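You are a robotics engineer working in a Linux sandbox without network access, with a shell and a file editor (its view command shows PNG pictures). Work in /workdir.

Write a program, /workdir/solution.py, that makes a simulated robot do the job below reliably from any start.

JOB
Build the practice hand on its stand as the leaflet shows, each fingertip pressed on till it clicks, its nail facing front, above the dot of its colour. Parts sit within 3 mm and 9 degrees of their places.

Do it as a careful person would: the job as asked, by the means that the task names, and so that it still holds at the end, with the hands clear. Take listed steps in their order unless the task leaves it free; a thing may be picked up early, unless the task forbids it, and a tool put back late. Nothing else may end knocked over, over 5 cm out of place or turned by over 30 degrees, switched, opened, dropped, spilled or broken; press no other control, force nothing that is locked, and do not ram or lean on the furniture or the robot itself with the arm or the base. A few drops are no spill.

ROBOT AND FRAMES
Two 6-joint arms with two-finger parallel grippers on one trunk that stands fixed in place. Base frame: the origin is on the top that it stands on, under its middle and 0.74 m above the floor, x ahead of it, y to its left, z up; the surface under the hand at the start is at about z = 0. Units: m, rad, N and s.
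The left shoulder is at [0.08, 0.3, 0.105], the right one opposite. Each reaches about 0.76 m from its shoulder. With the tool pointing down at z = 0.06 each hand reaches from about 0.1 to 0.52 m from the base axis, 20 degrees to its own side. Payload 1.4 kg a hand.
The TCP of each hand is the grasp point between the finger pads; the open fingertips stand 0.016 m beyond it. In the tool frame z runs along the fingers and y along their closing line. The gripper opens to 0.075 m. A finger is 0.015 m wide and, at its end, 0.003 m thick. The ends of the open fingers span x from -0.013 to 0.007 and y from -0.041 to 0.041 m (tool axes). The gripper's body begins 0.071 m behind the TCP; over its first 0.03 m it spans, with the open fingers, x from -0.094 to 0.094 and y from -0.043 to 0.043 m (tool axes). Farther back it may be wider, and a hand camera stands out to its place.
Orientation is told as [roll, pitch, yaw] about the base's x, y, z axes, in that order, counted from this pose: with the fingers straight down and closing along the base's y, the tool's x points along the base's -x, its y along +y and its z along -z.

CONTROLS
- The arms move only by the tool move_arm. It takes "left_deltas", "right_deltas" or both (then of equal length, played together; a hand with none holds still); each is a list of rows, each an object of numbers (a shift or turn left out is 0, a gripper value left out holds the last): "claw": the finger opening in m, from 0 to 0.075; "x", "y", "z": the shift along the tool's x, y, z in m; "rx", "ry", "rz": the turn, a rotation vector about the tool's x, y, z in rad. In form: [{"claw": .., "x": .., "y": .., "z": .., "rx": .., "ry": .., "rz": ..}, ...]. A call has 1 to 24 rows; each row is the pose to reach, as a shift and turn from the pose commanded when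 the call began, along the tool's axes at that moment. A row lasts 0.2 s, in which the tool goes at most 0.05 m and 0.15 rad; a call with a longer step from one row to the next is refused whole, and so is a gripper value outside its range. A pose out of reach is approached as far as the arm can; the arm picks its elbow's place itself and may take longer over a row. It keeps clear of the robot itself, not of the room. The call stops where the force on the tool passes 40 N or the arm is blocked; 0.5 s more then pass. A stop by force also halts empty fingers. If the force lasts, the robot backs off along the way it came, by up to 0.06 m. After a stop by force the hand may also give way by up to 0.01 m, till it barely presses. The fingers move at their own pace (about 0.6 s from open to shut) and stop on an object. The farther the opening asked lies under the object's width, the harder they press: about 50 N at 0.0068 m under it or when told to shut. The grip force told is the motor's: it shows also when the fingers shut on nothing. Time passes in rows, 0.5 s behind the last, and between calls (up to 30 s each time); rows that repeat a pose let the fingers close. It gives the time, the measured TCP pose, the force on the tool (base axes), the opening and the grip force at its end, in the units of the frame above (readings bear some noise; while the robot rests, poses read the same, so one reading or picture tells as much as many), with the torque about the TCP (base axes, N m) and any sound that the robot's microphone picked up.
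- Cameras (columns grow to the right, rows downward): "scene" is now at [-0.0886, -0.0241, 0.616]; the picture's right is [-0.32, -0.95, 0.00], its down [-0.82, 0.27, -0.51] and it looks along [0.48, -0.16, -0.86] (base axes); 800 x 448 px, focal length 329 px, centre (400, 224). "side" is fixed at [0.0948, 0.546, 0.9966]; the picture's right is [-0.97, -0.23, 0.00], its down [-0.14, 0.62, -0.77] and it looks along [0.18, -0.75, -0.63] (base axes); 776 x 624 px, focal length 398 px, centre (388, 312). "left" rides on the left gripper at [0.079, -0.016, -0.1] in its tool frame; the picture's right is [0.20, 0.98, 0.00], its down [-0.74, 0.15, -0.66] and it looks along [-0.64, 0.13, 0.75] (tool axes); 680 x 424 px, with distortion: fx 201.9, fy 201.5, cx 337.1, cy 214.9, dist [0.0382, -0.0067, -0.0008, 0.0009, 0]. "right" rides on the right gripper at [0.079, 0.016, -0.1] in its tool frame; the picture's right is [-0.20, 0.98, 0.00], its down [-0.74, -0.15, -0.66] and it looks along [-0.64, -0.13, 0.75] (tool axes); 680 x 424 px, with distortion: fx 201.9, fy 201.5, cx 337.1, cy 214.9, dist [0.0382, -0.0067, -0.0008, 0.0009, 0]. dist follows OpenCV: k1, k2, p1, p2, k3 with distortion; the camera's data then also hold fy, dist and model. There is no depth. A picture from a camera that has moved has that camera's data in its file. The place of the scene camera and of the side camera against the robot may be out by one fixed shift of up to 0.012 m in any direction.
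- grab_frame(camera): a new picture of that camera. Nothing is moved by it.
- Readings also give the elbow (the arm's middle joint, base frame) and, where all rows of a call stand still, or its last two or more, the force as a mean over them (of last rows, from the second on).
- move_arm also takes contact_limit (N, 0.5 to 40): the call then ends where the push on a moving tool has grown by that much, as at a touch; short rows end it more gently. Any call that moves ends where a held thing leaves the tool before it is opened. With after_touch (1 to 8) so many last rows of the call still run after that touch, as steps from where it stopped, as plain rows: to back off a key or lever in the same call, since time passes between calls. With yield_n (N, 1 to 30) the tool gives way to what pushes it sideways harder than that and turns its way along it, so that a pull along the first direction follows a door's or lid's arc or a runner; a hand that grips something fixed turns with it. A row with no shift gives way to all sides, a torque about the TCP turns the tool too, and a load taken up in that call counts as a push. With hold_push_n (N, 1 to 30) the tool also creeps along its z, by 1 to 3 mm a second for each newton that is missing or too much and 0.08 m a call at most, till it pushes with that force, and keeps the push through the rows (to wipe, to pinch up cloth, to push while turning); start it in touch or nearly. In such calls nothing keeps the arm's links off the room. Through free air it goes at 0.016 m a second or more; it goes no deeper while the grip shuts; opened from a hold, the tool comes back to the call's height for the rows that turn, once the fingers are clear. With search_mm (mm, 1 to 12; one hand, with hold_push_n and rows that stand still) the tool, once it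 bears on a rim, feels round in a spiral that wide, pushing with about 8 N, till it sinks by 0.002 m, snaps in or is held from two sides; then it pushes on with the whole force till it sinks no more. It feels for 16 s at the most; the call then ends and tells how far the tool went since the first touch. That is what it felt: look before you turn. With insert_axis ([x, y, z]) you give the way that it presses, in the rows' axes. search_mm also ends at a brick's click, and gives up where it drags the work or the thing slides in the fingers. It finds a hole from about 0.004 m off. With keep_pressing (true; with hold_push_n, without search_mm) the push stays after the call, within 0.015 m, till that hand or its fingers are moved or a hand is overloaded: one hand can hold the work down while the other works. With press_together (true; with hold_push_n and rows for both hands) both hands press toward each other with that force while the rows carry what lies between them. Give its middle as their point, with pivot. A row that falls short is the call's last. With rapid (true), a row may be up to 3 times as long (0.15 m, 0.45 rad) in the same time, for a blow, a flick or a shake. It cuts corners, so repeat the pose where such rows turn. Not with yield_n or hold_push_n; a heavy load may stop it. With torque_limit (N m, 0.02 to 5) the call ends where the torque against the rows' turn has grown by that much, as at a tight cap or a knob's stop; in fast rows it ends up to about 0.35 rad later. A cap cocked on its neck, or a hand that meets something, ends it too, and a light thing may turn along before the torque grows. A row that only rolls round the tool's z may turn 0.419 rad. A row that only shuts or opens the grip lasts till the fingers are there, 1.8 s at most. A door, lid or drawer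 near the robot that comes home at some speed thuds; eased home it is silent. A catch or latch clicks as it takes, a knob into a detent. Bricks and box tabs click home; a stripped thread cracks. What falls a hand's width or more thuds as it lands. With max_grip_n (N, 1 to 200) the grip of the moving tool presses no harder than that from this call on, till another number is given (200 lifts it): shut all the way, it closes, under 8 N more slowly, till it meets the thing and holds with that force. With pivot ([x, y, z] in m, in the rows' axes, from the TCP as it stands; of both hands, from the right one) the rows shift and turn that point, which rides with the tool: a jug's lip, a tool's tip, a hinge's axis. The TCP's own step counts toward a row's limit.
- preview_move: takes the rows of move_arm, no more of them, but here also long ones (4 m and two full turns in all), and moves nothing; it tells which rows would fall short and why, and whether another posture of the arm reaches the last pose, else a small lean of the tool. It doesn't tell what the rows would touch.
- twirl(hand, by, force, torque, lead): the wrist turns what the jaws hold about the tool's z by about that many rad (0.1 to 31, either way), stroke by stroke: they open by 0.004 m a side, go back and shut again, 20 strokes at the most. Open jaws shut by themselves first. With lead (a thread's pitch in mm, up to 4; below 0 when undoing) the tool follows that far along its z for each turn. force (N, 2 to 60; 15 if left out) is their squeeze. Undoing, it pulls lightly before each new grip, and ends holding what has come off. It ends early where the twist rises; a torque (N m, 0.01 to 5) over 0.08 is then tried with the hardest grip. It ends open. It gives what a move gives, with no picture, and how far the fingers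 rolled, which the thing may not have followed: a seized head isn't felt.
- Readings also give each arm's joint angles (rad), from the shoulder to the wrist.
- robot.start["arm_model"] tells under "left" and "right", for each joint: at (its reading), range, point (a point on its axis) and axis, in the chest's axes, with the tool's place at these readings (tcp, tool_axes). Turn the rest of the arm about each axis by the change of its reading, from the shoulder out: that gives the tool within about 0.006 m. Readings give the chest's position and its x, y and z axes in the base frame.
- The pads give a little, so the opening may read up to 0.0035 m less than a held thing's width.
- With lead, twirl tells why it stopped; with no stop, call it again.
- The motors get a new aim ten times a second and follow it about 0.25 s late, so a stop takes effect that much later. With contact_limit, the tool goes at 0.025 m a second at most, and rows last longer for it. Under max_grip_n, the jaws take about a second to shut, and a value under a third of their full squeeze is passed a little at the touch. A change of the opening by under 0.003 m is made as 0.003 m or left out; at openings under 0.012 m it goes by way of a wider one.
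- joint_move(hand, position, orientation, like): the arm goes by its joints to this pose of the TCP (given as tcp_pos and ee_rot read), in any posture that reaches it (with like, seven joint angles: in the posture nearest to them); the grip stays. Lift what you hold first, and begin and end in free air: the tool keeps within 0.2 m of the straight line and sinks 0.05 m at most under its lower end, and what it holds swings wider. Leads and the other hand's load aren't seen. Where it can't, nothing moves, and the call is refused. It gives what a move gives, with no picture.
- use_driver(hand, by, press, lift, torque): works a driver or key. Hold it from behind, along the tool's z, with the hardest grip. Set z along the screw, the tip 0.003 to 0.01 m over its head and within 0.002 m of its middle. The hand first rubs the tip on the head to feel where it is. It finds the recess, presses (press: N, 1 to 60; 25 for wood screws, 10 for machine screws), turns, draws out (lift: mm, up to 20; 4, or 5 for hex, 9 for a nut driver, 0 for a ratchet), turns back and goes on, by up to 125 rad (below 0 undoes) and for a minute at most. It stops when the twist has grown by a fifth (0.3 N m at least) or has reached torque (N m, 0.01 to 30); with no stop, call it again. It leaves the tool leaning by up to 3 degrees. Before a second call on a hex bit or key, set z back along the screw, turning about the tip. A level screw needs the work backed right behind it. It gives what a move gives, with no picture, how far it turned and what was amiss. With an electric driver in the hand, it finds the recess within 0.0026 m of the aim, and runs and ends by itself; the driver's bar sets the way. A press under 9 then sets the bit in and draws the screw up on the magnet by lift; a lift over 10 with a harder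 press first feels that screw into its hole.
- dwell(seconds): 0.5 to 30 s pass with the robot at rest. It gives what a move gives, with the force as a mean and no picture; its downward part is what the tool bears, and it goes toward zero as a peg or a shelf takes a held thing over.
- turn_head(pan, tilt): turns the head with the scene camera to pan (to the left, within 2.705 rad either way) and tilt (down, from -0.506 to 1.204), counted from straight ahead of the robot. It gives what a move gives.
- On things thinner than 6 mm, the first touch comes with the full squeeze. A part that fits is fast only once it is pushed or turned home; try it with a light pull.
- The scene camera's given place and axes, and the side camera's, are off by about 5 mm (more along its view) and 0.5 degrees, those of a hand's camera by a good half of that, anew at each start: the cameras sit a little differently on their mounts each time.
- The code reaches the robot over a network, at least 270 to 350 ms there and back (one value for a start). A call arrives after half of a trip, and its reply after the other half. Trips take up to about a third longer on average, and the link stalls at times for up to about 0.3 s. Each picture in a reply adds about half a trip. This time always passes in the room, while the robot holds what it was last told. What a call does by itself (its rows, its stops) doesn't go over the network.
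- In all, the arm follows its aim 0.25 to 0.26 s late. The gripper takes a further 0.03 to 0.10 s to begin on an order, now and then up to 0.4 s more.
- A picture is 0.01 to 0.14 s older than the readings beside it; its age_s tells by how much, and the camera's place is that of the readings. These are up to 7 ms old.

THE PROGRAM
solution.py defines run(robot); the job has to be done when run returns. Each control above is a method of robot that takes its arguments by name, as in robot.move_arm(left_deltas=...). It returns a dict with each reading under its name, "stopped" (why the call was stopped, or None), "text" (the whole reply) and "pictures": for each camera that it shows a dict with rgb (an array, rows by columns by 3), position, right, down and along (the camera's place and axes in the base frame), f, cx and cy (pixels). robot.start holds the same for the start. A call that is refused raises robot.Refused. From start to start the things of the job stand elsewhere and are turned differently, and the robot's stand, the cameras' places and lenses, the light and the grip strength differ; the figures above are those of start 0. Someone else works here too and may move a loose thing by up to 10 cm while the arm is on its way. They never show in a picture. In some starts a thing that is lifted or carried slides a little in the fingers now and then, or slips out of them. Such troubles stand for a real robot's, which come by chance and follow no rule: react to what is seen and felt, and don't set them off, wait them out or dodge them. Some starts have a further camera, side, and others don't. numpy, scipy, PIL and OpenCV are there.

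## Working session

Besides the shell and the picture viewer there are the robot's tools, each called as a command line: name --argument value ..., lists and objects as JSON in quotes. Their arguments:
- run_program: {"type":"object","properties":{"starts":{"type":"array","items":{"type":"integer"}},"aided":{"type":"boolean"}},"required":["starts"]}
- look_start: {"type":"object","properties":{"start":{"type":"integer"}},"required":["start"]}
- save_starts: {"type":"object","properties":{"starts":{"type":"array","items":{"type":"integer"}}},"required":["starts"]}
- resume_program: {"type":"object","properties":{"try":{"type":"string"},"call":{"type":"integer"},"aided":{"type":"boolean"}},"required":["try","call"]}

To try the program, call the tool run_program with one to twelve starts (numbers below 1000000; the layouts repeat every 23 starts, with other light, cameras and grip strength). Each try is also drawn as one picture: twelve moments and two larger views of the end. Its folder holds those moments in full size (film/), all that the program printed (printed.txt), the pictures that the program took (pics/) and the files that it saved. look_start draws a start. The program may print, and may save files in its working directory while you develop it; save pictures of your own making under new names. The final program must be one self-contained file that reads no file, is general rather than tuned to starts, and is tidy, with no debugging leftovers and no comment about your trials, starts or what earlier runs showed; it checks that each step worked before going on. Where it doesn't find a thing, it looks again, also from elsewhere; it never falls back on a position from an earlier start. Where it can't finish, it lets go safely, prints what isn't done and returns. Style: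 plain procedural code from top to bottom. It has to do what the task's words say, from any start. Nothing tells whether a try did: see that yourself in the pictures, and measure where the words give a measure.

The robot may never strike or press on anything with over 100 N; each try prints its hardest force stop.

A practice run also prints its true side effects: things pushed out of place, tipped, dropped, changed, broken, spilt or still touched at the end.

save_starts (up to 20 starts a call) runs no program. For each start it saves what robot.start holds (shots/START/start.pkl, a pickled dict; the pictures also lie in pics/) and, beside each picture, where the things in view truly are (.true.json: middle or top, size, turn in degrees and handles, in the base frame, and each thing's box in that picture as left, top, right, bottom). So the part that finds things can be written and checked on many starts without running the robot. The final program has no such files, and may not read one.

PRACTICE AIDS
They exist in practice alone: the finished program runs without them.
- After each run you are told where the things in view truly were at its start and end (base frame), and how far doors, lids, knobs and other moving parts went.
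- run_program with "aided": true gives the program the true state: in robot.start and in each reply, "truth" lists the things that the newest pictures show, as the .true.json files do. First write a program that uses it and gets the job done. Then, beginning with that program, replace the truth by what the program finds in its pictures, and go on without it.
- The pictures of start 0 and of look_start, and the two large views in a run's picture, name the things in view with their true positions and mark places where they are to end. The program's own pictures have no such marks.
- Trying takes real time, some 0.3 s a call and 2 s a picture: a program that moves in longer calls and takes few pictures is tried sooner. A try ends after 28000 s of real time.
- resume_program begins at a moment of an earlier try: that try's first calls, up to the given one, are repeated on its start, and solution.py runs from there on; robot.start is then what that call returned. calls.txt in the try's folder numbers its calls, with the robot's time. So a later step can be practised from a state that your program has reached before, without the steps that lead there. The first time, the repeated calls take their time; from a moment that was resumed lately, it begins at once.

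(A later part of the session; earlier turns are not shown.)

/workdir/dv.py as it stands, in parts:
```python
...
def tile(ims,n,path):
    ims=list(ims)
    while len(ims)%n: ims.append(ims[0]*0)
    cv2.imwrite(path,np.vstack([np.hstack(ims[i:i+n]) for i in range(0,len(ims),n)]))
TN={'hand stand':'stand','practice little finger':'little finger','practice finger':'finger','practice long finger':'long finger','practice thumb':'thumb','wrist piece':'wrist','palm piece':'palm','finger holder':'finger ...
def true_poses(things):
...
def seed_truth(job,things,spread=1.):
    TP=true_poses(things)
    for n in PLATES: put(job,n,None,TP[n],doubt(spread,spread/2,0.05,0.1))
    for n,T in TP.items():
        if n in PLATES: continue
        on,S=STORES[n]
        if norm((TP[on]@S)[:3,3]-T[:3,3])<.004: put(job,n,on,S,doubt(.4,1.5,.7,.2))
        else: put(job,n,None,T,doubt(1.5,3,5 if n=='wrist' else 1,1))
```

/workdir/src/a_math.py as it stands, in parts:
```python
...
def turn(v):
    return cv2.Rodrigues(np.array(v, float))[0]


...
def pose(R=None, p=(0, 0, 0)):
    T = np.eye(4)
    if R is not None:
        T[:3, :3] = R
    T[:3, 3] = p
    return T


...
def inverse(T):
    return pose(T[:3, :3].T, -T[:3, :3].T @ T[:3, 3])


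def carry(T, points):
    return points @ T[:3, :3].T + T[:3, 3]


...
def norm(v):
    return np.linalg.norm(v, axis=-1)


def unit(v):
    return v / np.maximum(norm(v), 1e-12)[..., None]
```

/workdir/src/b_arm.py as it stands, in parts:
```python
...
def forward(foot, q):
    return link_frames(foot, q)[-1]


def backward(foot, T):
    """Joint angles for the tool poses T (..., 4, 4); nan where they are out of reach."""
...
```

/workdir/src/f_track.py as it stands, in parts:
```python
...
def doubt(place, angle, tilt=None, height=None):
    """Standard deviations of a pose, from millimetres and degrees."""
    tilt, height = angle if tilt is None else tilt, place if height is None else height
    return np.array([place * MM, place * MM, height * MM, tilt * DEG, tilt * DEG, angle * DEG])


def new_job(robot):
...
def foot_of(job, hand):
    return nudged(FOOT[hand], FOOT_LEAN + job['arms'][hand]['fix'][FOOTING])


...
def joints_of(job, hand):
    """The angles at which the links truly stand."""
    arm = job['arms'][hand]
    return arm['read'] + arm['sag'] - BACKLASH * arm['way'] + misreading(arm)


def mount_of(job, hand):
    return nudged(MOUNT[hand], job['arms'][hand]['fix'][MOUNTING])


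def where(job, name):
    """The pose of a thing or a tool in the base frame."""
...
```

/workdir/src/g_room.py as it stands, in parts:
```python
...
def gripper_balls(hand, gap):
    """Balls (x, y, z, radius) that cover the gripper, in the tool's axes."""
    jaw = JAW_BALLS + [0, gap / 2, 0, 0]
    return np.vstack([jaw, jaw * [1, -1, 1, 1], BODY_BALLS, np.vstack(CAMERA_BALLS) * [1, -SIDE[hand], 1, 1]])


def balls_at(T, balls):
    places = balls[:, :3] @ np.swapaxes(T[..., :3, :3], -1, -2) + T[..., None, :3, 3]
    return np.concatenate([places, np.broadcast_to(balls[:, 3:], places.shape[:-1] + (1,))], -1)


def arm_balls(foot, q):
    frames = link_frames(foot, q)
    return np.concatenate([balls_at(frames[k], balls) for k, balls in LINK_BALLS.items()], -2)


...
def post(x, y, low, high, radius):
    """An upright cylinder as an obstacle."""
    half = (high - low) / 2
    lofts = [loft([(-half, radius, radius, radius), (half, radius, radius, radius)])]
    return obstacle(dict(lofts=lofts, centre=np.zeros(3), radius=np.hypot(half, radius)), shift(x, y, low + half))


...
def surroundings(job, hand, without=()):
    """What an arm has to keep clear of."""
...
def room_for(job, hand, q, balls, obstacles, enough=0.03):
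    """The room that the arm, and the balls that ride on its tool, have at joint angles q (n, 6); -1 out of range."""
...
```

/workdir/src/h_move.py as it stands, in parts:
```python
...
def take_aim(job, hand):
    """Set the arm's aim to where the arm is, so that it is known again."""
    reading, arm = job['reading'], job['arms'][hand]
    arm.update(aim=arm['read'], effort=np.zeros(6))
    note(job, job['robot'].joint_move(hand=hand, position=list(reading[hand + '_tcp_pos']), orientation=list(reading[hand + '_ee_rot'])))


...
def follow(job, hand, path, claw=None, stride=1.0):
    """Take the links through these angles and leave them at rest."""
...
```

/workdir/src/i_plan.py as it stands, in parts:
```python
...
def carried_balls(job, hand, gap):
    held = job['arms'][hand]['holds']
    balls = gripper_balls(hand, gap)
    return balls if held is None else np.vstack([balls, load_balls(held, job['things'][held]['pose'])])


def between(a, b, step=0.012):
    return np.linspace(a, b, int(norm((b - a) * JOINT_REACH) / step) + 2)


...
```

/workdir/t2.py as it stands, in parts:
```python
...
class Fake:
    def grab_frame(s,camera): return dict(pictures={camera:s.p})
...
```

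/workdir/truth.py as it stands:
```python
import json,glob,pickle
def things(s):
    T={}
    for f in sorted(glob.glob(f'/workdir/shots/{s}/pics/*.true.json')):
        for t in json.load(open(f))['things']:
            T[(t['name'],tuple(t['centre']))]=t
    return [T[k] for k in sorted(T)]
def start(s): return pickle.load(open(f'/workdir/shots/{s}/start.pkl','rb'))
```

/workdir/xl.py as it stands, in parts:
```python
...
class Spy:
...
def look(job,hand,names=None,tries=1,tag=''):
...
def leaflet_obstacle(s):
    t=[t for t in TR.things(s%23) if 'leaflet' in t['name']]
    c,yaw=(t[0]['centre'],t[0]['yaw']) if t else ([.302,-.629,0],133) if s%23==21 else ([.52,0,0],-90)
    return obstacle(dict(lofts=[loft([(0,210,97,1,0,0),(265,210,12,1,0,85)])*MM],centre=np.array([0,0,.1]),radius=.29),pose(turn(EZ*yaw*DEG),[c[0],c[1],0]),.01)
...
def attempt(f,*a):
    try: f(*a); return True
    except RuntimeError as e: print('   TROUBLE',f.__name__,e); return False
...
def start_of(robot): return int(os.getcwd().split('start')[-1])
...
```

```bash
cd /workdir && grep -E "^grip|SEATED|^   land|^   push|!|TROUB" runs/022_start42/printed.txt | cut -c1-110; echo; grep -E "^grip|SEATED|^   land|^   push|!|TROUB" runs/022_start2/printed.txt | cut -c1-110 | head -60
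```

```text
grip wrist cost 0.41 z22 t15 p180 0.0375
   land 0.0 0.0 : 0.0 -0.1 -1.4 6.4 2.1 8.8 F -2 0 0 gap 38.3
   land -0.0 0.0 : 0.0 0.1 -1.2 3.3 -3.5 -0.7 F -2 2 0 gap 38.3
   land 0.1 -0.6 : 0.5 0.1 -4.5 32.8 -18.2 -1.2 F 0 1 -1 gap 38.3
   push 6.5 2N : -0.2 0.6 1.1 19.7 -13.6 -7.3 F 3 2 3 gap 38.3
  SEATED 0.7 0.3 0.8 20.8 -15.7 -2.7
grip palm cost 0.54 z62 t20 p180 0.0285
   land 0.0 0.0 : 0.4 0.7 -4.5 36.5 -25.5 -5.2 F -2 -0 -3 gap 29.3
   push 10.5 2N : 0.6 1.3 8.3 3.9 -7.3 -6.1 F 4 0 2 gap 29.3
   push 3.3 2N : 0.3 1.2 0.9 5.7 -9.5 -6.7 F 4 2 2 gap 29.3
  SEATED 0.8 0.8 0.7 4.4 -12.2 1.9
grip thumb cost 1.28 z15 t20 p180 0.02
   land 0.0 0.0 : -0.6 -0.2 -4.8 25.6 -7.1 20.1 F -0 2 -0 gap 19.1
   push 4.2 2N : -0.0 1.5 0.9 11.7 -5.8 4.0 F 4 1 4 gap 19.1
  SEATED -0.2 1.7 0.6 15.4 -6.8 7.9
grip little finger cost 0.78 z19 t25 p-0 0.0145
   land 0.0 0.0 : 0.1 0.6 -2.4 -9.8 -4.0 -8.4 F 0 -1 -1 gap 13.6
   push 6.6 2N : 0.3 -1.3 7.9 7.9 -12.7 -9.7 F 2 1 4 gap 13.6
   push 2.9 2N : 0.8 -1.7 3.5 5.4 -10.5 -11.9 F 3 2 3 gap 13.6
   push -1.5 2N : 1.1 -0.8 -0.9 5.3 -11.5 -10.9 F 4 1 6 gap 13.6
  SEATED 1.3 -0.3 -0.7 3.5 -13.2 -9.0
grip ring finger cost 0.91 z25 t30 p-0 0.0165
   land 0.0 0.0 : 1.0 -0.2 -3.8 -25.9 9.6 -28.0 F 0 0 -1 gap 15.9
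   push 5.2 2N : 0.8 -1.4 2.4 -3.3 -1.6 -13.0 F 3 3 4 gap 15.9
   push -2.0 2N : 1.1 -1.3 -0.7 10.3 -9.7 -12.6 F 2 2 8 gap 15.9
  SEATED 1.1 -0.3 -0.4 12.8 -12.6 -8.4
grip index finger cost 0.76 z35 t30 p90 0.017
   land 0.0 0.0 : 0.6 0.4 -4.5 -21.5 10.7 -2.3 F 1 0 0 gap 16.5
   push 4.5 2N : -0.3 -1.8 1.6 -9.4 3.1 -4.0 F 3 1 4 gap 16.5
   push -2.0 2N : 0.1 -0.1 -0.6 7.8 -8.2 -0.2 F 2 0 6 gap 16.5
  SEATED -0.0 0.0 -0.4 8.6 -8.5 -1.6
grip long finger cost 1.57 z47 t30 p15 0.016
   land 0.0 0.0 : 0.7 0.7 -5.1 -31.8 5.3 -8.1 F -1 0 -2 gap 15.1
   push 3.9 2N : 0.4 -0.4 0.9 -10.0 -0.8 -8.1 F 3 3 4 gap 15.1
  SEATED 0.7 -0.2 0.7 -12.0 -1.2 -7.6
grip red tip cost 99.00 z13 t-120 p-75 0.019
grip blue tip cost 99.00 z13 t-120 p-75 0.015
grip pink tip cost 99.00 z13 t-120 p-75 0.016
grip yellow tip cost 99.00 z13 t-120 p-75 0.016

grip wrist cost 0.94 z21 t50 p180 0.0375
   land 0.0 0.0 : 0.1 0.5 -6.0 23.7 2.3 -17.6 F 0 -1 -1 gap 37.6
   push 5.0 2N : -1.7 0.8 1.2 9.9 4.1 -19.5 F 3 3 7 gap 37.6
  SEATED -1.3 0.5 0.8 9.7 2.5 -16.4
grip palm cost 0.84 z67 t45 p180 0.0285
   land 0.0 0.0 : 3.0 -0.4 0.3 5.8 -9.3 -8.3 F -3 -3 -2 gap 28.1
   land -0.0 0.0 : -0.0 0.2 -5.8 16.9 3.4 -12.6 F -1 1 -2 gap 28.1
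   push 9.2 2N : -1.6 0.4 0.3 13.1 5.1 -14.1 F 6 5 2 gap 28.1
  SEATED -0.8 -0.3 0.1 10.8 3.4 -5.1
grip thumb cost 2.20 z13 t15 p-30 0.0205
   land 0.0 0.0 : -0.2 -0.6 -4.2 33.7 12.4 -6.5 F 0 -0 -1 gap 19.8
   push 4.8 2N : -1.4 -0.2 3.3 10.2 15.5 -6.8 F 6 3 7 gap 19.8
   push -1.7 2N : -1.6 -1.3 2.1 -3.7 18.0 -4.9 F 5 2 8 gap 19.8
   push wiggle 1.5 : -1.7 -2.3 1.7 -9.9 17.9 0.9 F 4 2 8 gap 19.8
   push -2.0 2N : -1.7 -2.2 1.6 -9.4 17.8 0.9 F 5 3 9 gap 19.8
   push wiggle 2.5 : -1.8 -2.3 1.3 -12.5 19.3 5.2 F 2 2 8 gap 19.8
   push -2.0 2N : -1.9 -2.1 1.2 -12.0 19.3 5.2 F 3 2 7 gap 19.8
   push wiggle 3.5 : -2.5 -2.2 0.4 -14.5 21.6 6.5 F 1 3 7 gap 19.8
  SEATED -1.4 -2.4 0.7 -16.2 23.3 12.2
grip little finger cost 0.96 z19 t35 p-0 0.0145
   land 0.0 0.0 : 0.1 1.0 -2.1 -20.9 -0.1 -8.2 F -2 -1 -1 gap 14.1
   push 6.9 2N : 1.1 -0.8 1.9 -14.3 -2.4 -9.8 F 7 3 4 gap 14.1
   push -2.0 2N : 1.1 -0.5 -0.6 -0.9 -6.4 -9.9 F 7 2 6 gap 14.1
  SEATED 1.0 -0.7 -0.6 -2.7 -6.4 -9.3
grip ring finger cost 1.25 z35 t30 p-165 0.016
   land 0.0 0.0 : -0.3 -0.8 -4.0 19.0 -8.5 -8.3 F -2 -1 -2 gap 15.6
   push 5.0 2N : -0.7 0.3 0.6 10.2 -6.6 -10.0 F 7 1 5 gap 15.6
  SEATED -0.3 0.2 0.2 10.5 -8.1 -8.7
grip index finger cost 0.70 z35 t20 p-90 0.017
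   land 0.0 0.0 : 0.2 -0.4 -4.0 36.4 3.4 2.2 F 2 0 -0 gap 16.7
   push 5.0 2N : -0.6 1.0 1.3 9.4 9.4 -1.9 F 6 1 4 gap 16.7
   push -2.0 2N : -0.7 0.6 -0.3 -0.6 10.2 -2.2 F 5 0 6 gap 16.7
  SEATED 0.1 0.5 -0.3 -0.6 10.0 -1.5
grip long finger cost 1.66 z47 t35 p15 0.016
   land 0.0 0.0 : -0.2 0.3 -5.0 -25.1 2.8 -11.1 F 1 1 -0 gap 15.2
   push 4.0 2N : 1.2 -0.7 0.3 -9.0 0.0 -15.8 F 6 3 5 gap 15.2
  SEATED 0.7 -0.2 -0.3 -8.4 2.5 -14.3
grip red tip cost 1.70 z15 t30 p-165 0.018000000000000002
   land 0.0 0.0 : 0.3 -0.2 -2.8 9.5 9.5 -17.0 F -1 -1 0 gap 17.9
   push 1.2 2N : -1.2 -1.3 4.3 -17.6 7.0 -12.5 F 4 3 6 gap 17.9
   push -0.7 2N : -0.8 -1.6 4.1 -20.9 6.2 -11.4 F 5 3 8 gap 17.9
   push wiggle 1.5 : 3.2 -3.2 2.6 -24.5 -13.3 -1.4 F 0 0 3 gap 17.5
   land -0.0 0.0 : 0.0 -0.5 -2.8 8.6 5.8 -3.6 F -1 -0 -1 gap 17.5
   push 1.2 2N : -0.8 0.3 4.4 -5.4 7.2 -7.4 F 5 3 7 gap 17.5
   push -0.6 2N : -1.0 -0.5 3.6 -18.6 4.8 -8.0 F 3 2 7 gap 17.5
   push wiggle 1.5 : 1.9 -2.5 2.9 -24.2 -9.9 -1.3 F 1 1 5 gap 17.5
   push -2.0 2N : 2.2 -2.1 2.8 -28.0 -9.9 -0.5 F 4 3 7 gap 17.5
   push wiggle 2.5 : 2.8 -3.4 2.2 -32.1 -12.9 -0.2 F 0 1 4 gap 17.5
   land 0.1 -0.6 : 0.3 -1.2 -4.3 16.4 11.5 7.4 F 0 0 -1 gap 17.5
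   push -0.3 2N : -0.4 -0.4 3.0 -13.4 8.3 5.1 F 5 3 7 gap 17.5
   push -2.0 2N : -0.2 -0.6 2.9 -13.4 8.3 5.1 F 5 4 7 gap 17.5
   push wiggle 1.5 : 3.7 -1.5 1.8 -18.4 -8.3 5.9 F 2 1 4 gap 17.5
   land 0.5 0.7 : -0.0 0.2 -4.2 27.8 3.1 -19.3 F -0 0 1 gap 17.5
   push -0.2 2N : -0.5 0.4 3.5 -11.2 2.4 -19.8 F 4 3 7 gap 17.5
   push -1.5 2N : -0.4 0.3 3.2 -16.9 1.0 -20.2 F 4 2 7 gap 17.5
   push wiggle 1.5 : 1.7 -2.6 2.2 -24.5 -12.3 -7.3 F 3 3 6 gap 17.5
   push -2.0 2N : 1.6 -2.4 1.9 -23.8 -13.3 -7.2 F 4 3 9 gap 17.5
   push wiggle 2.5 : 2.7 -3.0 1.4 -28.5 -13.5 0.3 F 1 0 4 gap 17.5
   land -1.0 -0.2 : -1.0 -1.1 -3.8 12.6 -1.4 -20.0 F -1 -1 -2 gap 17.5
   push 0.2 2N : -0.4 0.1 2.8 -14.0 -1.8 -17.3 F 4 3 7 gap 17.5
```

```bash
cd /workdir && export OMP_NUM_THREADS=1 OPENBLAS_NUM_THREADS=1; cat > t7.py <<'EOF'
exec(open('/workdir/dv.py').read())
import truth as TR
for s in range(23):
    th=TR.things(s); P=true_poses(th); out=[]
    for t in th:
        n=TN.get(t['name'])
        if n is None or n in PLATES or n=='finger': continue
        on,S=STORES[n]
        if on in P and n in P and norm((P[on]@S)[:3,3]-P[n][:3,3])<.004 and t['tilt']<3: continue
        c=np.array(t['centre']); l=carry(inverse(P[on]),c)*1e3 if on in P else c*0
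        out.append('%s t%d z%d-%d %s'%(n,t['tilt'],*np.array(t['foot_top_z'])*1e3,'H(%d,%d)'%(l[0],l[1]) if abs(l[0])<110 and abs(l[1])<130 else '(%.2f,%.2f)'%(c[0],c[1])))
    print(s,'; '.join(out))
print({t['name'] for s in range(23) for t in TR.things(s)}-set(TN))
for q in([0,-.1,1.6,1.4,.6,-1.6],[0,-.25,1.5,1.45,.6,-1.7],[0,-.35,1.5,1.5,.55,-1.9],[0,-.2,1.4,1.5,.55,-1.95],[0,0,1.2,1.5,.55,-1.95],[0,-.2,1.4,1.5,-.55,1.95],[0,-.2,1.4,1.5,0,0],[0,-.7,1.5,1.2,0,0]):
    q=np.array(q,float); T=forward(np.eye(4),q); C=T@MOUNT['right']; b=balls_at(T,gripper_balls('right',.075)); a=arm_balls(np.eye(4),q)
    print(q,'cam',C[:3,3],'along',C[:3,2],'low %.3f'%(b[:,2]-b[:,3]).min(),'%.3f'%(a[7:,2]-a[7:,3]).min(),'tcp',T[:3,3],'minx %.3f'%(a[:,0]-a[:,3]).min())
EOF
python3 t7.py
```

```text
0 palm t0 z4-106 H(1,49); thumb t0 z0-53 (0.41,-0.37); wrist t8 z-2-64 (0.19,0.10)
1 palm t0 z4-106 H(0,50); thumb t89 z0-21 (0.20,-0.40)
2 palm t0 z4-106 H(0,50); thumb t0 z0-53 (0.02,-0.14)
3 palm t0 z4-106 H(0,49); thumb t89 z-5-25 (0.12,-0.58); teal tip t92 z15-32 H(93,-41); yellow tip t92 z15-32 H(-98,-30)
4 palm t0 z4-106 H(1,50); thumb t0 z0-53 (0.21,-0.59); wrist t95 z-3-42 (0.13,0.13); yellow tip t91 z15-32 H(-83,-68)
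5 palm t0 z4-106 H(0,49); pink tip t91 z15-32 H(49,-68); thumb t89 z-5-25 (0.32,-0.31); yellow tip t92 z15-32 H(-75,-65)
6 palm t0 z4-106 H(1,50); pink tip t92 z15-32 H(32,-68); thumb t0 z0-53 (0.44,-0.53)
7 palm t0 z4-106 H(0,49); thumb t0 z0-53 (0.25,0.01)
8 palm t92 z-3-35 (0.44,-0.42); thumb t0 z0-53 (0.17,-0.23); wrist t8 z-2-64 (0.53,-0.33)
9 palm t0 z4-106 H(1,49); thumb t0 z0-53 (0.21,-0.24); wrist t95 z-3-42 (0.52,-0.29)
10 palm t0 z0-102 H(105,-74); pink tip t92 z15-32 H(42,-63); thumb t0 z0-53 (0.44,-0.35)
11 palm t0 z4-106 H(0,50); thumb t0 z0-53 (0.39,-0.18); teal tip t92 z15-32 H(91,-36); wrist t8 z-2-64 (0.15,0.18)
12 palm t0 z4-106 H(0,49); thumb t0 z0-53 (0.04,-0.17)
13 palm t0 z4-106 H(0,50); thumb t89 z-3-24 (0.14,-0.56); yellow tip t91 z13-35 H(-70,-36)
14 palm t0 z0-102 H(103,62); thumb t0 z0-53 (0.16,-0.25); teal tip t92 z15-32 H(79,-62); wrist t0 z0-58 (0.54,-0.30)
15 palm t0 z4-106 H(1,49); thumb t0 z0-53 (0.16,0.08); wrist t7 z-3-64 (0.66,-0.38)
16 palm t0 z4-106 H(0,49); wrist t95 z-3-42 (0.64,-0.32)
17 blue tip t81 z14-35 H(-38,-63); palm t0 z4-106 H(0,49); thumb t89 z13-39 H(30,108); yellow tip t92 z14-34 H(-99,-68)
18 palm t0 z4-106 H(0,51); thumb t0 z0-53 (0.32,-0.07); red tip t88 z14-37 H(7,-61)
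19 palm t0 z4-106 H(1,49); thumb t0 z0-53 (0.44,-0.42)
20 blue tip t0 z16-53 H(0,0); palm t48 z-8-85 (0.47,-0.59); pink tip t0 z16-53 H(0,0); little finger t0 z4-61 H(0,0); long finger t0 z4-89 H(0,0); thumb t0 z0-53 H(0,0); red tip t0 z16-53 H(0,0); teal tip t0 z16-53 H(0,0); yellow tip t0 z16-53 H(0,0)
21 palm t0 z4-106 H(1,49); thumb t0 z0-53 (0.13,-0.26)
22 palm t0 z4-106 H(0,49); thumb t0 z0-53 (0.27,-0.13); teal tip t92 z15-32 H(71,-61)
{'practice hand leaflet', 'wax warmer', 'purple t-shirt'}
[ 0.  -0.1  1.6  1.4  0.6 -1.6] cam [ 0.236 -0.139  0.385] along [ 0.347  0.108 -0.932] low 0.239 0.343 tcp [ 0.28  -0.13   0.264] minx -0.054
[ 0.   -0.25  1.5   1.45  0.6  -1.7 ] cam [ 0.193 -0.14   0.442] along [ 0.469  0.115 -0.876] low 0.296 0.377 tcp [ 0.253 -0.13   0.329] minx -0.093
[ 0.   -0.35  1.5   1.5   0.55 -1.9 ] cam [ 0.182 -0.138  0.46 ] along [ 0.392  0.161 -0.906] low 0.311 0.369 tcp [ 0.233 -0.123  0.343] minx -0.119
[ 0.   -0.2   1.4   1.5   0.55 -1.95] cam [ 0.23  -0.137  0.46 ] along [ 0.316  0.157 -0.936] low 0.311 0.380 tcp [ 0.272 -0.122  0.34 ] minx -0.080
[ 0.    0.    1.2   1.5   0.55 -1.95] cam [ 0.283 -0.137  0.466] along [ 0.316  0.157 -0.936] low 0.317 0.386 tcp [ 0.324 -0.122  0.345] minx -0.035
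[ 0.   -0.2   1.4   1.5  -0.55  1.95] cam [0.261 0.127 0.468] along [ 0.07  -0.073 -0.995] low 0.311 0.380 tcp [0.272 0.122 0.34 ] minx -0.080
[ 0.  -0.2  1.4  1.5  0.   0. ] cam [0.123 0.016 0.329] along [ 0.904 -0.133 -0.407] low 0.256 0.380 tcp [0.237 0.    0.272] minx -0.080
[ 0.  -0.7  1.5  1.2  0.   0. ] cam [0.06  0.016 0.351] along [ 0.953 -0.133  0.271] low 0.324 0.318 tcp [0.184 0.    0.381] minx -0.216
```

```bash
cd /workdir && python3 -c "
import truth
for s in range(23):
    print(s,[(t['name'][:4],t['centre'],t.get('size'),t.get('top_z')) for t in truth.things(s) if t['name'] in('wax warmer',)], truth.start(s)['right_tcp_pos'][:2],truth.start(s)['left_tcp_pos'][:2]) if s in(0,1,2,7,11,20,21) else 0
print([s for s in range(23) if any(t['name']=='wax warmer' for t in truth.things(s))])
" | cut -c1-200
cat > src/j_find.py <<'EOF'


# ---------------------------------------------------------------- finding things

PARKED = {hand: np.array([0.9 * SIDE[hand], -0.45, 1.35, 1.2, 0, 0]) for hand in HANDS}
SURVEYS = {hand: [np.array([swivel * SIDE[hand], -0.1, 1.3, 1.5, 0.55 * side * SIDE[hand], -1.95 * side * SIDE[hand]])
                  for swivel, side in ((1.3, 1), (0.6, 1), (-0.1, 1), (-0.75, 1), (-0.5, -1), (0.4, -1))] for hand in HANDS}


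def rise(job, hand):
    """Lift the tool straight up, to above everything on the table."""
    now, q = where(job, hand), joints_of(job, hand)
    across = turn(EZ * q[0])[:, 1]
    height = np.linspace(0, max(0.34 - now[2, 3], 0), 12)[1:]
    follow(job, hand, backward(foot_of(job, hand), np.array([pose(turn(-across * 3.6 * h) @ now[:3, :3], now[:3, 3] + h * EZ) for h in height])))


def swing_to(job, hand, goal):
    """Go from one high posture to another, with the jaws kept up on the way."""
    path = between(joints_of(job, hand), goal, 0.04)[1:]
    path[:-1, 3] = np.minimum(path[:-1, 3], 1.1 + 0.25 * abs(path[:-1, 5]))
    follow(job, hand, path)


def viewpoint(job, hand, target, distance, side):
    """Joint angles that show the target to the hand's camera from about that side (a unit vector); None if there are none."""
    random, count = job['random'], 1200
    back = unit(side + random.normal(0, 0.15, (count, 3)))
    ray = unit(np.c_[random.uniform(-0.5, 0.5, count), random.uniform(-0.55, 0, count), np.ones(count)])

    def axes(z, other):
        x = unit(np.cross(other, z))
        return np.stack([x, np.cross(z, x), z], -1)

    cameras = np.tile(np.eye(4), (count, 1, 1))
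    cameras[:, :3, :3] = axes(-back, random.normal(size=(count, 3))) @ axes(ray, EY).transpose(0, 2, 1)
    cameras[:, :3, 3] = target + distance * back
    q = backward(foot_of(job, hand), cameras @ inverse(mount_of(job, hand)))
    room = room_for(job, hand, q, carried_balls(job, hand, job['arms'][hand]['gap']), surroundings(job, hand))
    cost = 2 * norm(back - side) + norm((q - joints_of(job, hand)) * JOINT_REACH) + 0.5 * norm(ray - unit(EZ - 0.25 * EY))
    return q[np.where(room > FREE, cost, np.inf).argmin()] if (room > FREE).any() else None
EOF
cat > solution.py <<'EOF'
exec(open('/workdir/xl.py').read())
def run(robot):
    out=sys.stdout; sys.stdout=open('log.txt','w')
    s=start_of(robot); job=new_job(Spy(robot)); raw=[]
    for h in HANDS: take_aim(job,h); rise(job,h); swing_to(job,h,PARKED[h])
    for h in HANDS:
        for q in SURVEYS[h]:
            swing_to(job,h,q); raw.append(dict(hand=h,reading={k:v for k,v in job['reading'].items() if k!='pictures'},way=job['arms'][h]['way'],pic=robot.grab_frame(camera=h)['pictures'][h]))
        swing_to(job,h,PARKED[h])
    pickle.dump(raw,open('survey.pkl','wb'))
    th=TR.things(s%23); seed_truth(job,th); job['room']=[leaflet_obstacle(s)]; loose=[]
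    for t in th:
        n=TN.get(t['name'])
        if n in STORES and (job['things'][n]['pose'] is None or job['things'][n]['on'] is None):
            job['things'][n]['pose']=None; loose.append((n,np.array(t['centre']))); big=n in('wrist','palm')
            job['room'].append(post(*t['centre'][:2],0,.11 if big else .06,.07 if big else .035))
    for h in HANDS:
        mine=[(n,c) for n,c in loose if (c[1]>-.02)==(h=='left')]
        if not mine: continue
        for q in SURVEYS[h][1:5]:
            swing_to(job,h,q); look(job,h,tries=6,tag='survey')
        for n,c in mine:
            to=unit((foot_of(job,h)[:3,3]-c)*[1,1,0])
            for side in (EZ,unit(EZ+turn(EZ*1.2)@to),unit(EZ+to),unit(EZ+turn(-EZ*1.2)@to)):
                for d in(.14,.18,.22,.27,.33,.4):
                    q=viewpoint(job,h,c,d,side)
                    if q is not None: break
                if q is not None and attempt(travel,job,h,q): look(job,h,tries=2,tag=n); print('close',n,d)
        attempt(travel,job,h,PARKED[h])
    sys.stdout=out
EOF
python3 - <<'EOF'
p='/workdir/dv.py'; s=open(p).read()
s=s.replace("    for n in PLATES: put(job,n,None,TP[n],doubt(spread,spread/2,0.05,0.1))","    for n in PLATES:\n        if n in TP: put(job,n,None,TP[n],doubt(spread,spread/2,0.05,0.1))")
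s=s.replace("        if norm((TP[on]@S)","        if on not in TP: continue\n        if norm((TP[on]@S)")
open(p,'w').write(s)
EOF
ls shots | tr '\n' ' '; python3 -c "
exec(open('/workdir/dv.py').read())
import truth
for s in (20,43): print(s,sorted(true_poses(truth.things(s))))"
```

```text
0 [] [0.1872, -0.6288] [0.3993, 0.2935]
1 [] [0.399, -0.2926] [0.3995, 0.2931]
2 [] [0.3995, -0.292] [0.4001, 0.2923]
7 [] [0.4002, -0.2929] [0.4009, 0.2918]
11 [] [0.3994, -0.2926] [0.4003, 0.2917]
20 [('wax ', [0.521, -0.203, -0.156], [0.063, 0.039, 0.1], None)] [0.3994, -0.2924] [0.3996, 0.2925]
21 [('wax ', [0.521, -0.203, -0.156], [0.063, 0.039, 0.1], None)] [0.4004, -0.2932] [0.4004, 0.2918]
[20, 21]
0 1 10 1000 11 12 13 14 15 16 17 18 19 2 20 21 22 23 24 26 3 31 4 43 46 5 50003 6 7 8 9 20 ['blue tip', 'little finger', 'long finger', 'palm holder', 'pink tip', 'red tip', 'stand', 'teal tip', 'thumb', 'wrist', 'yellow tip']
43 ['blue tip', 'finger holder', 'index finger', 'little finger', 'long finger', 'palm holder', 'pink tip', 'red tip', 'ring finger', 'stand', 'teal tip', 'thumb', 'wrist', 'yellow tip']
```

```bash
cd /workdir; ls; wc -l src/*; cat solution.py; cat xl.py
```

```text
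__pycache__
armdata.pkl
armfit.py
armfit2.py
armfit3.py
ba.py
ba0.pkl
ba1.pkl
calib.py
calib2.py
cams0.pkl
cv.py
dev.py
dv.py
gripcams.pkl
gv.pkl
lib0.py
mkviews.py
old
par.json
pics
runs
sba.py
shapes0.py
shots
showpar.py
solution.py
src
start0
sv.py
sv1.pkl
sv2.pkl
sv_last.pkl
t1.py
t2.py
t3.py
t4.py
t5.py
t6.py
t7.py
tl.py
truth.py
v
views0.pkl
views1.pkl
xl.py
zv.py
   74 src/a_math.py
   81 src/b_arm.py
  162 src/c_sight.py
   37 src/d_view.py
  105 src/e_shapes.py
  234 src/f_track.py
  121 src/g_room.py
  109 src/h_move.py
  151 src/i_plan.py
   41 src/j_find.py
  120 src/k_hands.py
 1235 total
exec(open('/workdir/xl.py').read())
def run(robot):
    out=sys.stdout; sys.stdout=open('log.txt','w')
    s=start_of(robot); job=new_job(Spy(robot)); raw=[]
    for h in HANDS: take_aim(job,h); rise(job,h); swing_to(job,h,PARKED[h])
    for h in HANDS:
        for q in SURVEYS[h]:
            swing_to(job,h,q); raw.append(dict(hand=h,reading={k:v for k,v in job['reading'].items() if k!='pictures'},way=job['arms'][h]['way'],pic=robot.grab_frame(camera=h)['pictures'][h]))
        swing_to(job,h,PARKED[h])
    pickle.dump(raw,open('survey.pkl','wb'))
    th=TR.things(s%23); seed_truth(job,th); job['room']=[leaflet_obstacle(s)]; loose=[]
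    for t in th:
        n=TN.get(t['name'])
        if n in STORES and (job['things'][n]['pose'] is None or job['things'][n]['on'] is None):
            job['things'][n]['pose']=None; loose.append((n,np.array(t['centre']))); big=n in('wrist','palm')
            job['room'].append(post(*t['centre'][:2],0,.11 if big else .06,.07 if big else .035))
    for h in HANDS:
        mine=[(n,c) for n,c in loose if (c[1]>-.02)==(h=='left')]
        if not mine: continue
        for q in SURVEYS[h][1:5]:
            swing_to(job,h,q); look(job,h,tries=6,tag='survey')
        for n,c in mine:
            to=unit((foot_of(job,h)[:3,3]-c)*[1,1,0])
            for side in (EZ,unit(EZ+turn(EZ*1.2)@to),unit(EZ+to),unit(EZ+turn(-EZ*1.2)@to)):
                for d in(.14,.18,.22,.27,.33,.4):
                    q=viewpoint(job,h,c,d,side)
                    if q is not None: break
                if q is not None and attempt(travel,job,h,q): look(job,h,tries=2,tag=n); print('close',n,d)
        attempt(travel,job,h,PARKED[h])
    sys.stdout=out
"experiment helpers"
import sys; sys.path.insert(0,'/workdir')
exec(open('/workdir/dv.py').read())
import truth as TR, copy
NV=[0]; CALLS=[0]
class Spy:
    def __init__(s,r): s.r=r; s.start=r.start; s.Refused=r.Refused; s.lastpic=None
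    def __getattr__(s,k):
        f=getattr(s.r,k)
        def g(**a):
            CALLS[0]+=1; r=f(**a)
            if k=='grab_frame': s.lastpic=r['pictures'][a['camera']]; s.truth=r.get('truth')
            else:
                extra=[l for l in r['text'].split('\n') if l and not l.startswith(('left_','right_','chest','clock','head','right joints allow','left joints allow'))]
                if extra or r['stopped']: print('   ! call',CALLS[0],k,r['stopped'],extra)
            return r
        return g
_look=look
def state(job): return copy.deepcopy({k:v for k,v in job.items() if k not in('robot','reading')})
def look(job,hand,names=None,tries=1,tag=''):
    b=snapshot(job); before={n:inverse(where(job,hand)@mount_of(job,hand))@where(job,n) for n in known(job)}
    v=_look(job,hand,names,tries); NV[0]+=1; os.makedirs('views',exist_ok=True)
    held=job['arms'][hand]['holds']
    tag=tag or sys._getframe(1).f_code.co_name
    print('  look',NV[0],tag,' '.join('%s %.0f'%(n[:3]+n[5:6].strip(),100*x['support']) for n,x in v['lines'].items() if len(x['uv'])>25),'' if held is None else '| '+mm(offset(before[held],inverse(v['camera'])@where(job,held))))
    cv2.imwrite('views/%03d.jpg'%NV[0],draw(v,v['lines'],3,(200,70,280,220),'%d %s'%(NV[0],tag)))
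    pickle.dump(dict(pic=job['robot'].lastpic,state=state(job),hand=hand,tag=tag),open('views/%03d.pkl'%NV[0],'wb'))
    return v
def checkpoint(job,name):
    pickle.dump(state(job),open(f'cp_{name}.pkl','wb')); print('CHECKPOINT',name,'call',CALLS[0])
def resume(robot,path):
    job=pickle.load(open(path,'rb')); job['robot']=Spy(robot); note(job,robot.start if 'right_tcp_pos' in robot.start else robot.dwell(seconds=.5)); return job
def leaflet_obstacle(s):
    t=[t for t in TR.things(s%23) if 'leaflet' in t['name']]
    c,yaw=(t[0]['centre'],t[0]['yaw']) if t else ([.302,-.629,0],133) if s%23==21 else ([.52,0,0],-90)
    return obstacle(dict(lofts=[loft([(0,210,97,1,0,0),(265,210,12,1,0,85)])*MM],centre=np.array([0,0,.1]),radius=.29),pose(turn(EZ*yaw*DEG),[c[0],c[1],0]),.01)
def desc(G): return 'z%.0f t%.0f p%.0f'%((G@shift(0,0,.007))[2,3]*1e3,np.degrees(np.arctan2(-G[2,0],-G[2,2])),np.degrees(np.arctan2(-G[0,1],G[1,1])))
def F(job,h):
    r=job['reading']; return np.array(r.get(h+'_mean force',r[h+'_wrist_force']))
def err(job,h,T): 
    W=where(job,h); return (np.r_[W[:3,3]-T[:3,3],turn_vector(W[:3,:3]@T[:3,:3].T)]*1e3).round(1)
def choose(job,h,n):
    g=grips_on(n); ob=surroundings(job,h,[n]); up=EZ*(peg_length(n)+.013); on,S=SEATS[n]; best=None
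    r1,e1,q1=grip_room(job,h,g,where(job,n),up,.005,ob)
    for flip in([0,np.pi] if n not in TIPS and n!='palm' else [0]):
        r2,e2,q2=grip_room(job,h,g,where(job,on)@S@spin(EZ,flip),up,.0012,ob)
        c=np.where((r1>.002)&(r2>.0005),g['cost']+.002/np.maximum(r2,1e-4)+.002/np.maximum(r1,1e-4)+.03/np.maximum(np.minimum(e1,e2),.01),99); k=c.argmin()
        if best is None or c[k]<best[0]: best=(c[k],g['tool'][k],g['width'][k],S@spin(EZ,flip))
    print('grip',n,'cost %.2f'%best[0],desc(best[1]),best[2])
    return best if best[0]<99 else None
def begin(robot,s,h='right'):
    job=new_job(Spy(robot)); seed_truth(job,TR.things(s%23)); job['room']=[leaflet_obstacle(s)]
    for k in HANDS: take_aim(job,k)
    travel(job,'left',np.array([1.0,-.7,1.5,1.2,0,0]))
    for i,q in enumerate([[-.5,-.1,1.6,1.4,.6,-1.6],[.6,-.2,1.7,1.4,.6,-1.6],[.3,-.3,1.9,1.4,0,0],[.6,-.2,1.7,1.4,-.6,1.6]]):
        attempt(travel,job,h,np.array(q,float)); look(job,h,tries=5 if i==0 else 1,tag='survey')
    return job

def attempt(f,*a):
    try: f(*a); return True
    except RuntimeError as e: print('   TROUBLE',f.__name__,e); return False
ORDER=['wrist','palm','thumb','little finger','ring finger','index finger','long finger','red tip','blue tip','teal tip','pink tip','yellow tip']
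def start_of(robot): return int(os.getcwd().split('start')[-1])
def wrap(name,after):
    f=globals()[name]
    def g(*a,**k):
        c=CALLS[0]; r=f(*a,**k); after(r,CALLS[0]-c,*a,**k); return r
    g.__name__=name; globals()[name]=g
def mm(v): return ' '.join('%.1f'%(x*1e3) for x in v)
def FT(job,h): return 'F '+' '.join('%.0f'%x for x in F(job,h))+' gap %.1f'%(job['arms'][h]['gap']*1e3)
wrap('trim',lambda r,c,job,h,rid,goal,*a:print('    trim',c,mm(offset(goal,where(job,h)@rid))))
wrap('land',lambda r,c,job,h,n,on,S,aside:print('   land',mm(aside),':',mm(misfit(job,n,on,S)-np.eye(6)[2]*peg_length(n)),FT(job,h)))
wrap('push',lambda r,c,job,h,n,on,S,st:print('   push','wiggle %g'%st[0][2] if len(st)>8 else '%.1f %gN'%(st[-1][0]*1e3,st[-1][1]),':',mm(r),FT(job,h)))
wrap('let_go',lambda r,c,job,h,n,on,S,g:print('  RESULT',n,mm(offset(S,job['things'][n]['pose'])),'call',CALLS[0]))

def view_angles(job,hand,target,distance,toward,spread=.15,need=.012,count=1500,gap=None):
    random=job['random']
    back=unit(unit(np.array(toward,float))+random.normal(0,spread,(count,3)))
    ray=unit(np.c_[random.uniform(-.4,.4,count),random.uniform(-.35,0.05,count),np.ones(count)])
    def axes(z,any):
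        x=unit(np.cross(any,z)); return np.stack([x,np.cross(z,x),z],-1)
    T=np.tile(np.eye(4),(count,1,1))
    T[:,:3,:3]=axes(-back,random.normal(size=(count,3)))@axes(ray,EY).transpose(0,2,1); T[:,:3,3]=target+distance*back
    q=backward(foot_of(job,hand),T@inverse(mount_of(job,hand)))
    room=room_for(job,hand,q,carried_balls(job,hand,job['arms'][hand]['gap'] if gap is None else gap),surroundings(job,hand))
    cost=np.where(room>need,norm(back-unit(np.array(toward,float)))*2+norm((q-joints_of(job,hand))*JOINT_REACH)+.004/np.maximum(room,1e-3)+.5*norm(ray-unit(np.array([0,-.25,1]))),np.inf)
    return q[cost.argmin()] if np.isfinite(cost.min()) else None
def close_up(job,hand,name,at,distance,toward,tag,world=False):
    for d in (distance+.04,distance):
        T=where(job,name)
        q=view_angles(job,hand,carry(T,np.array(at)*MM),d,toward if world else T[:3,:3]@np.array(toward,float),need=.008)
        if q is None: print('no view',tag,d); return
        if not attempt(travel,job,hand,q): return
        look(job,hand,tag=tag if d==distance else 'pre')
        if job.get('warm',{}).get((hand,name)) : pass
```

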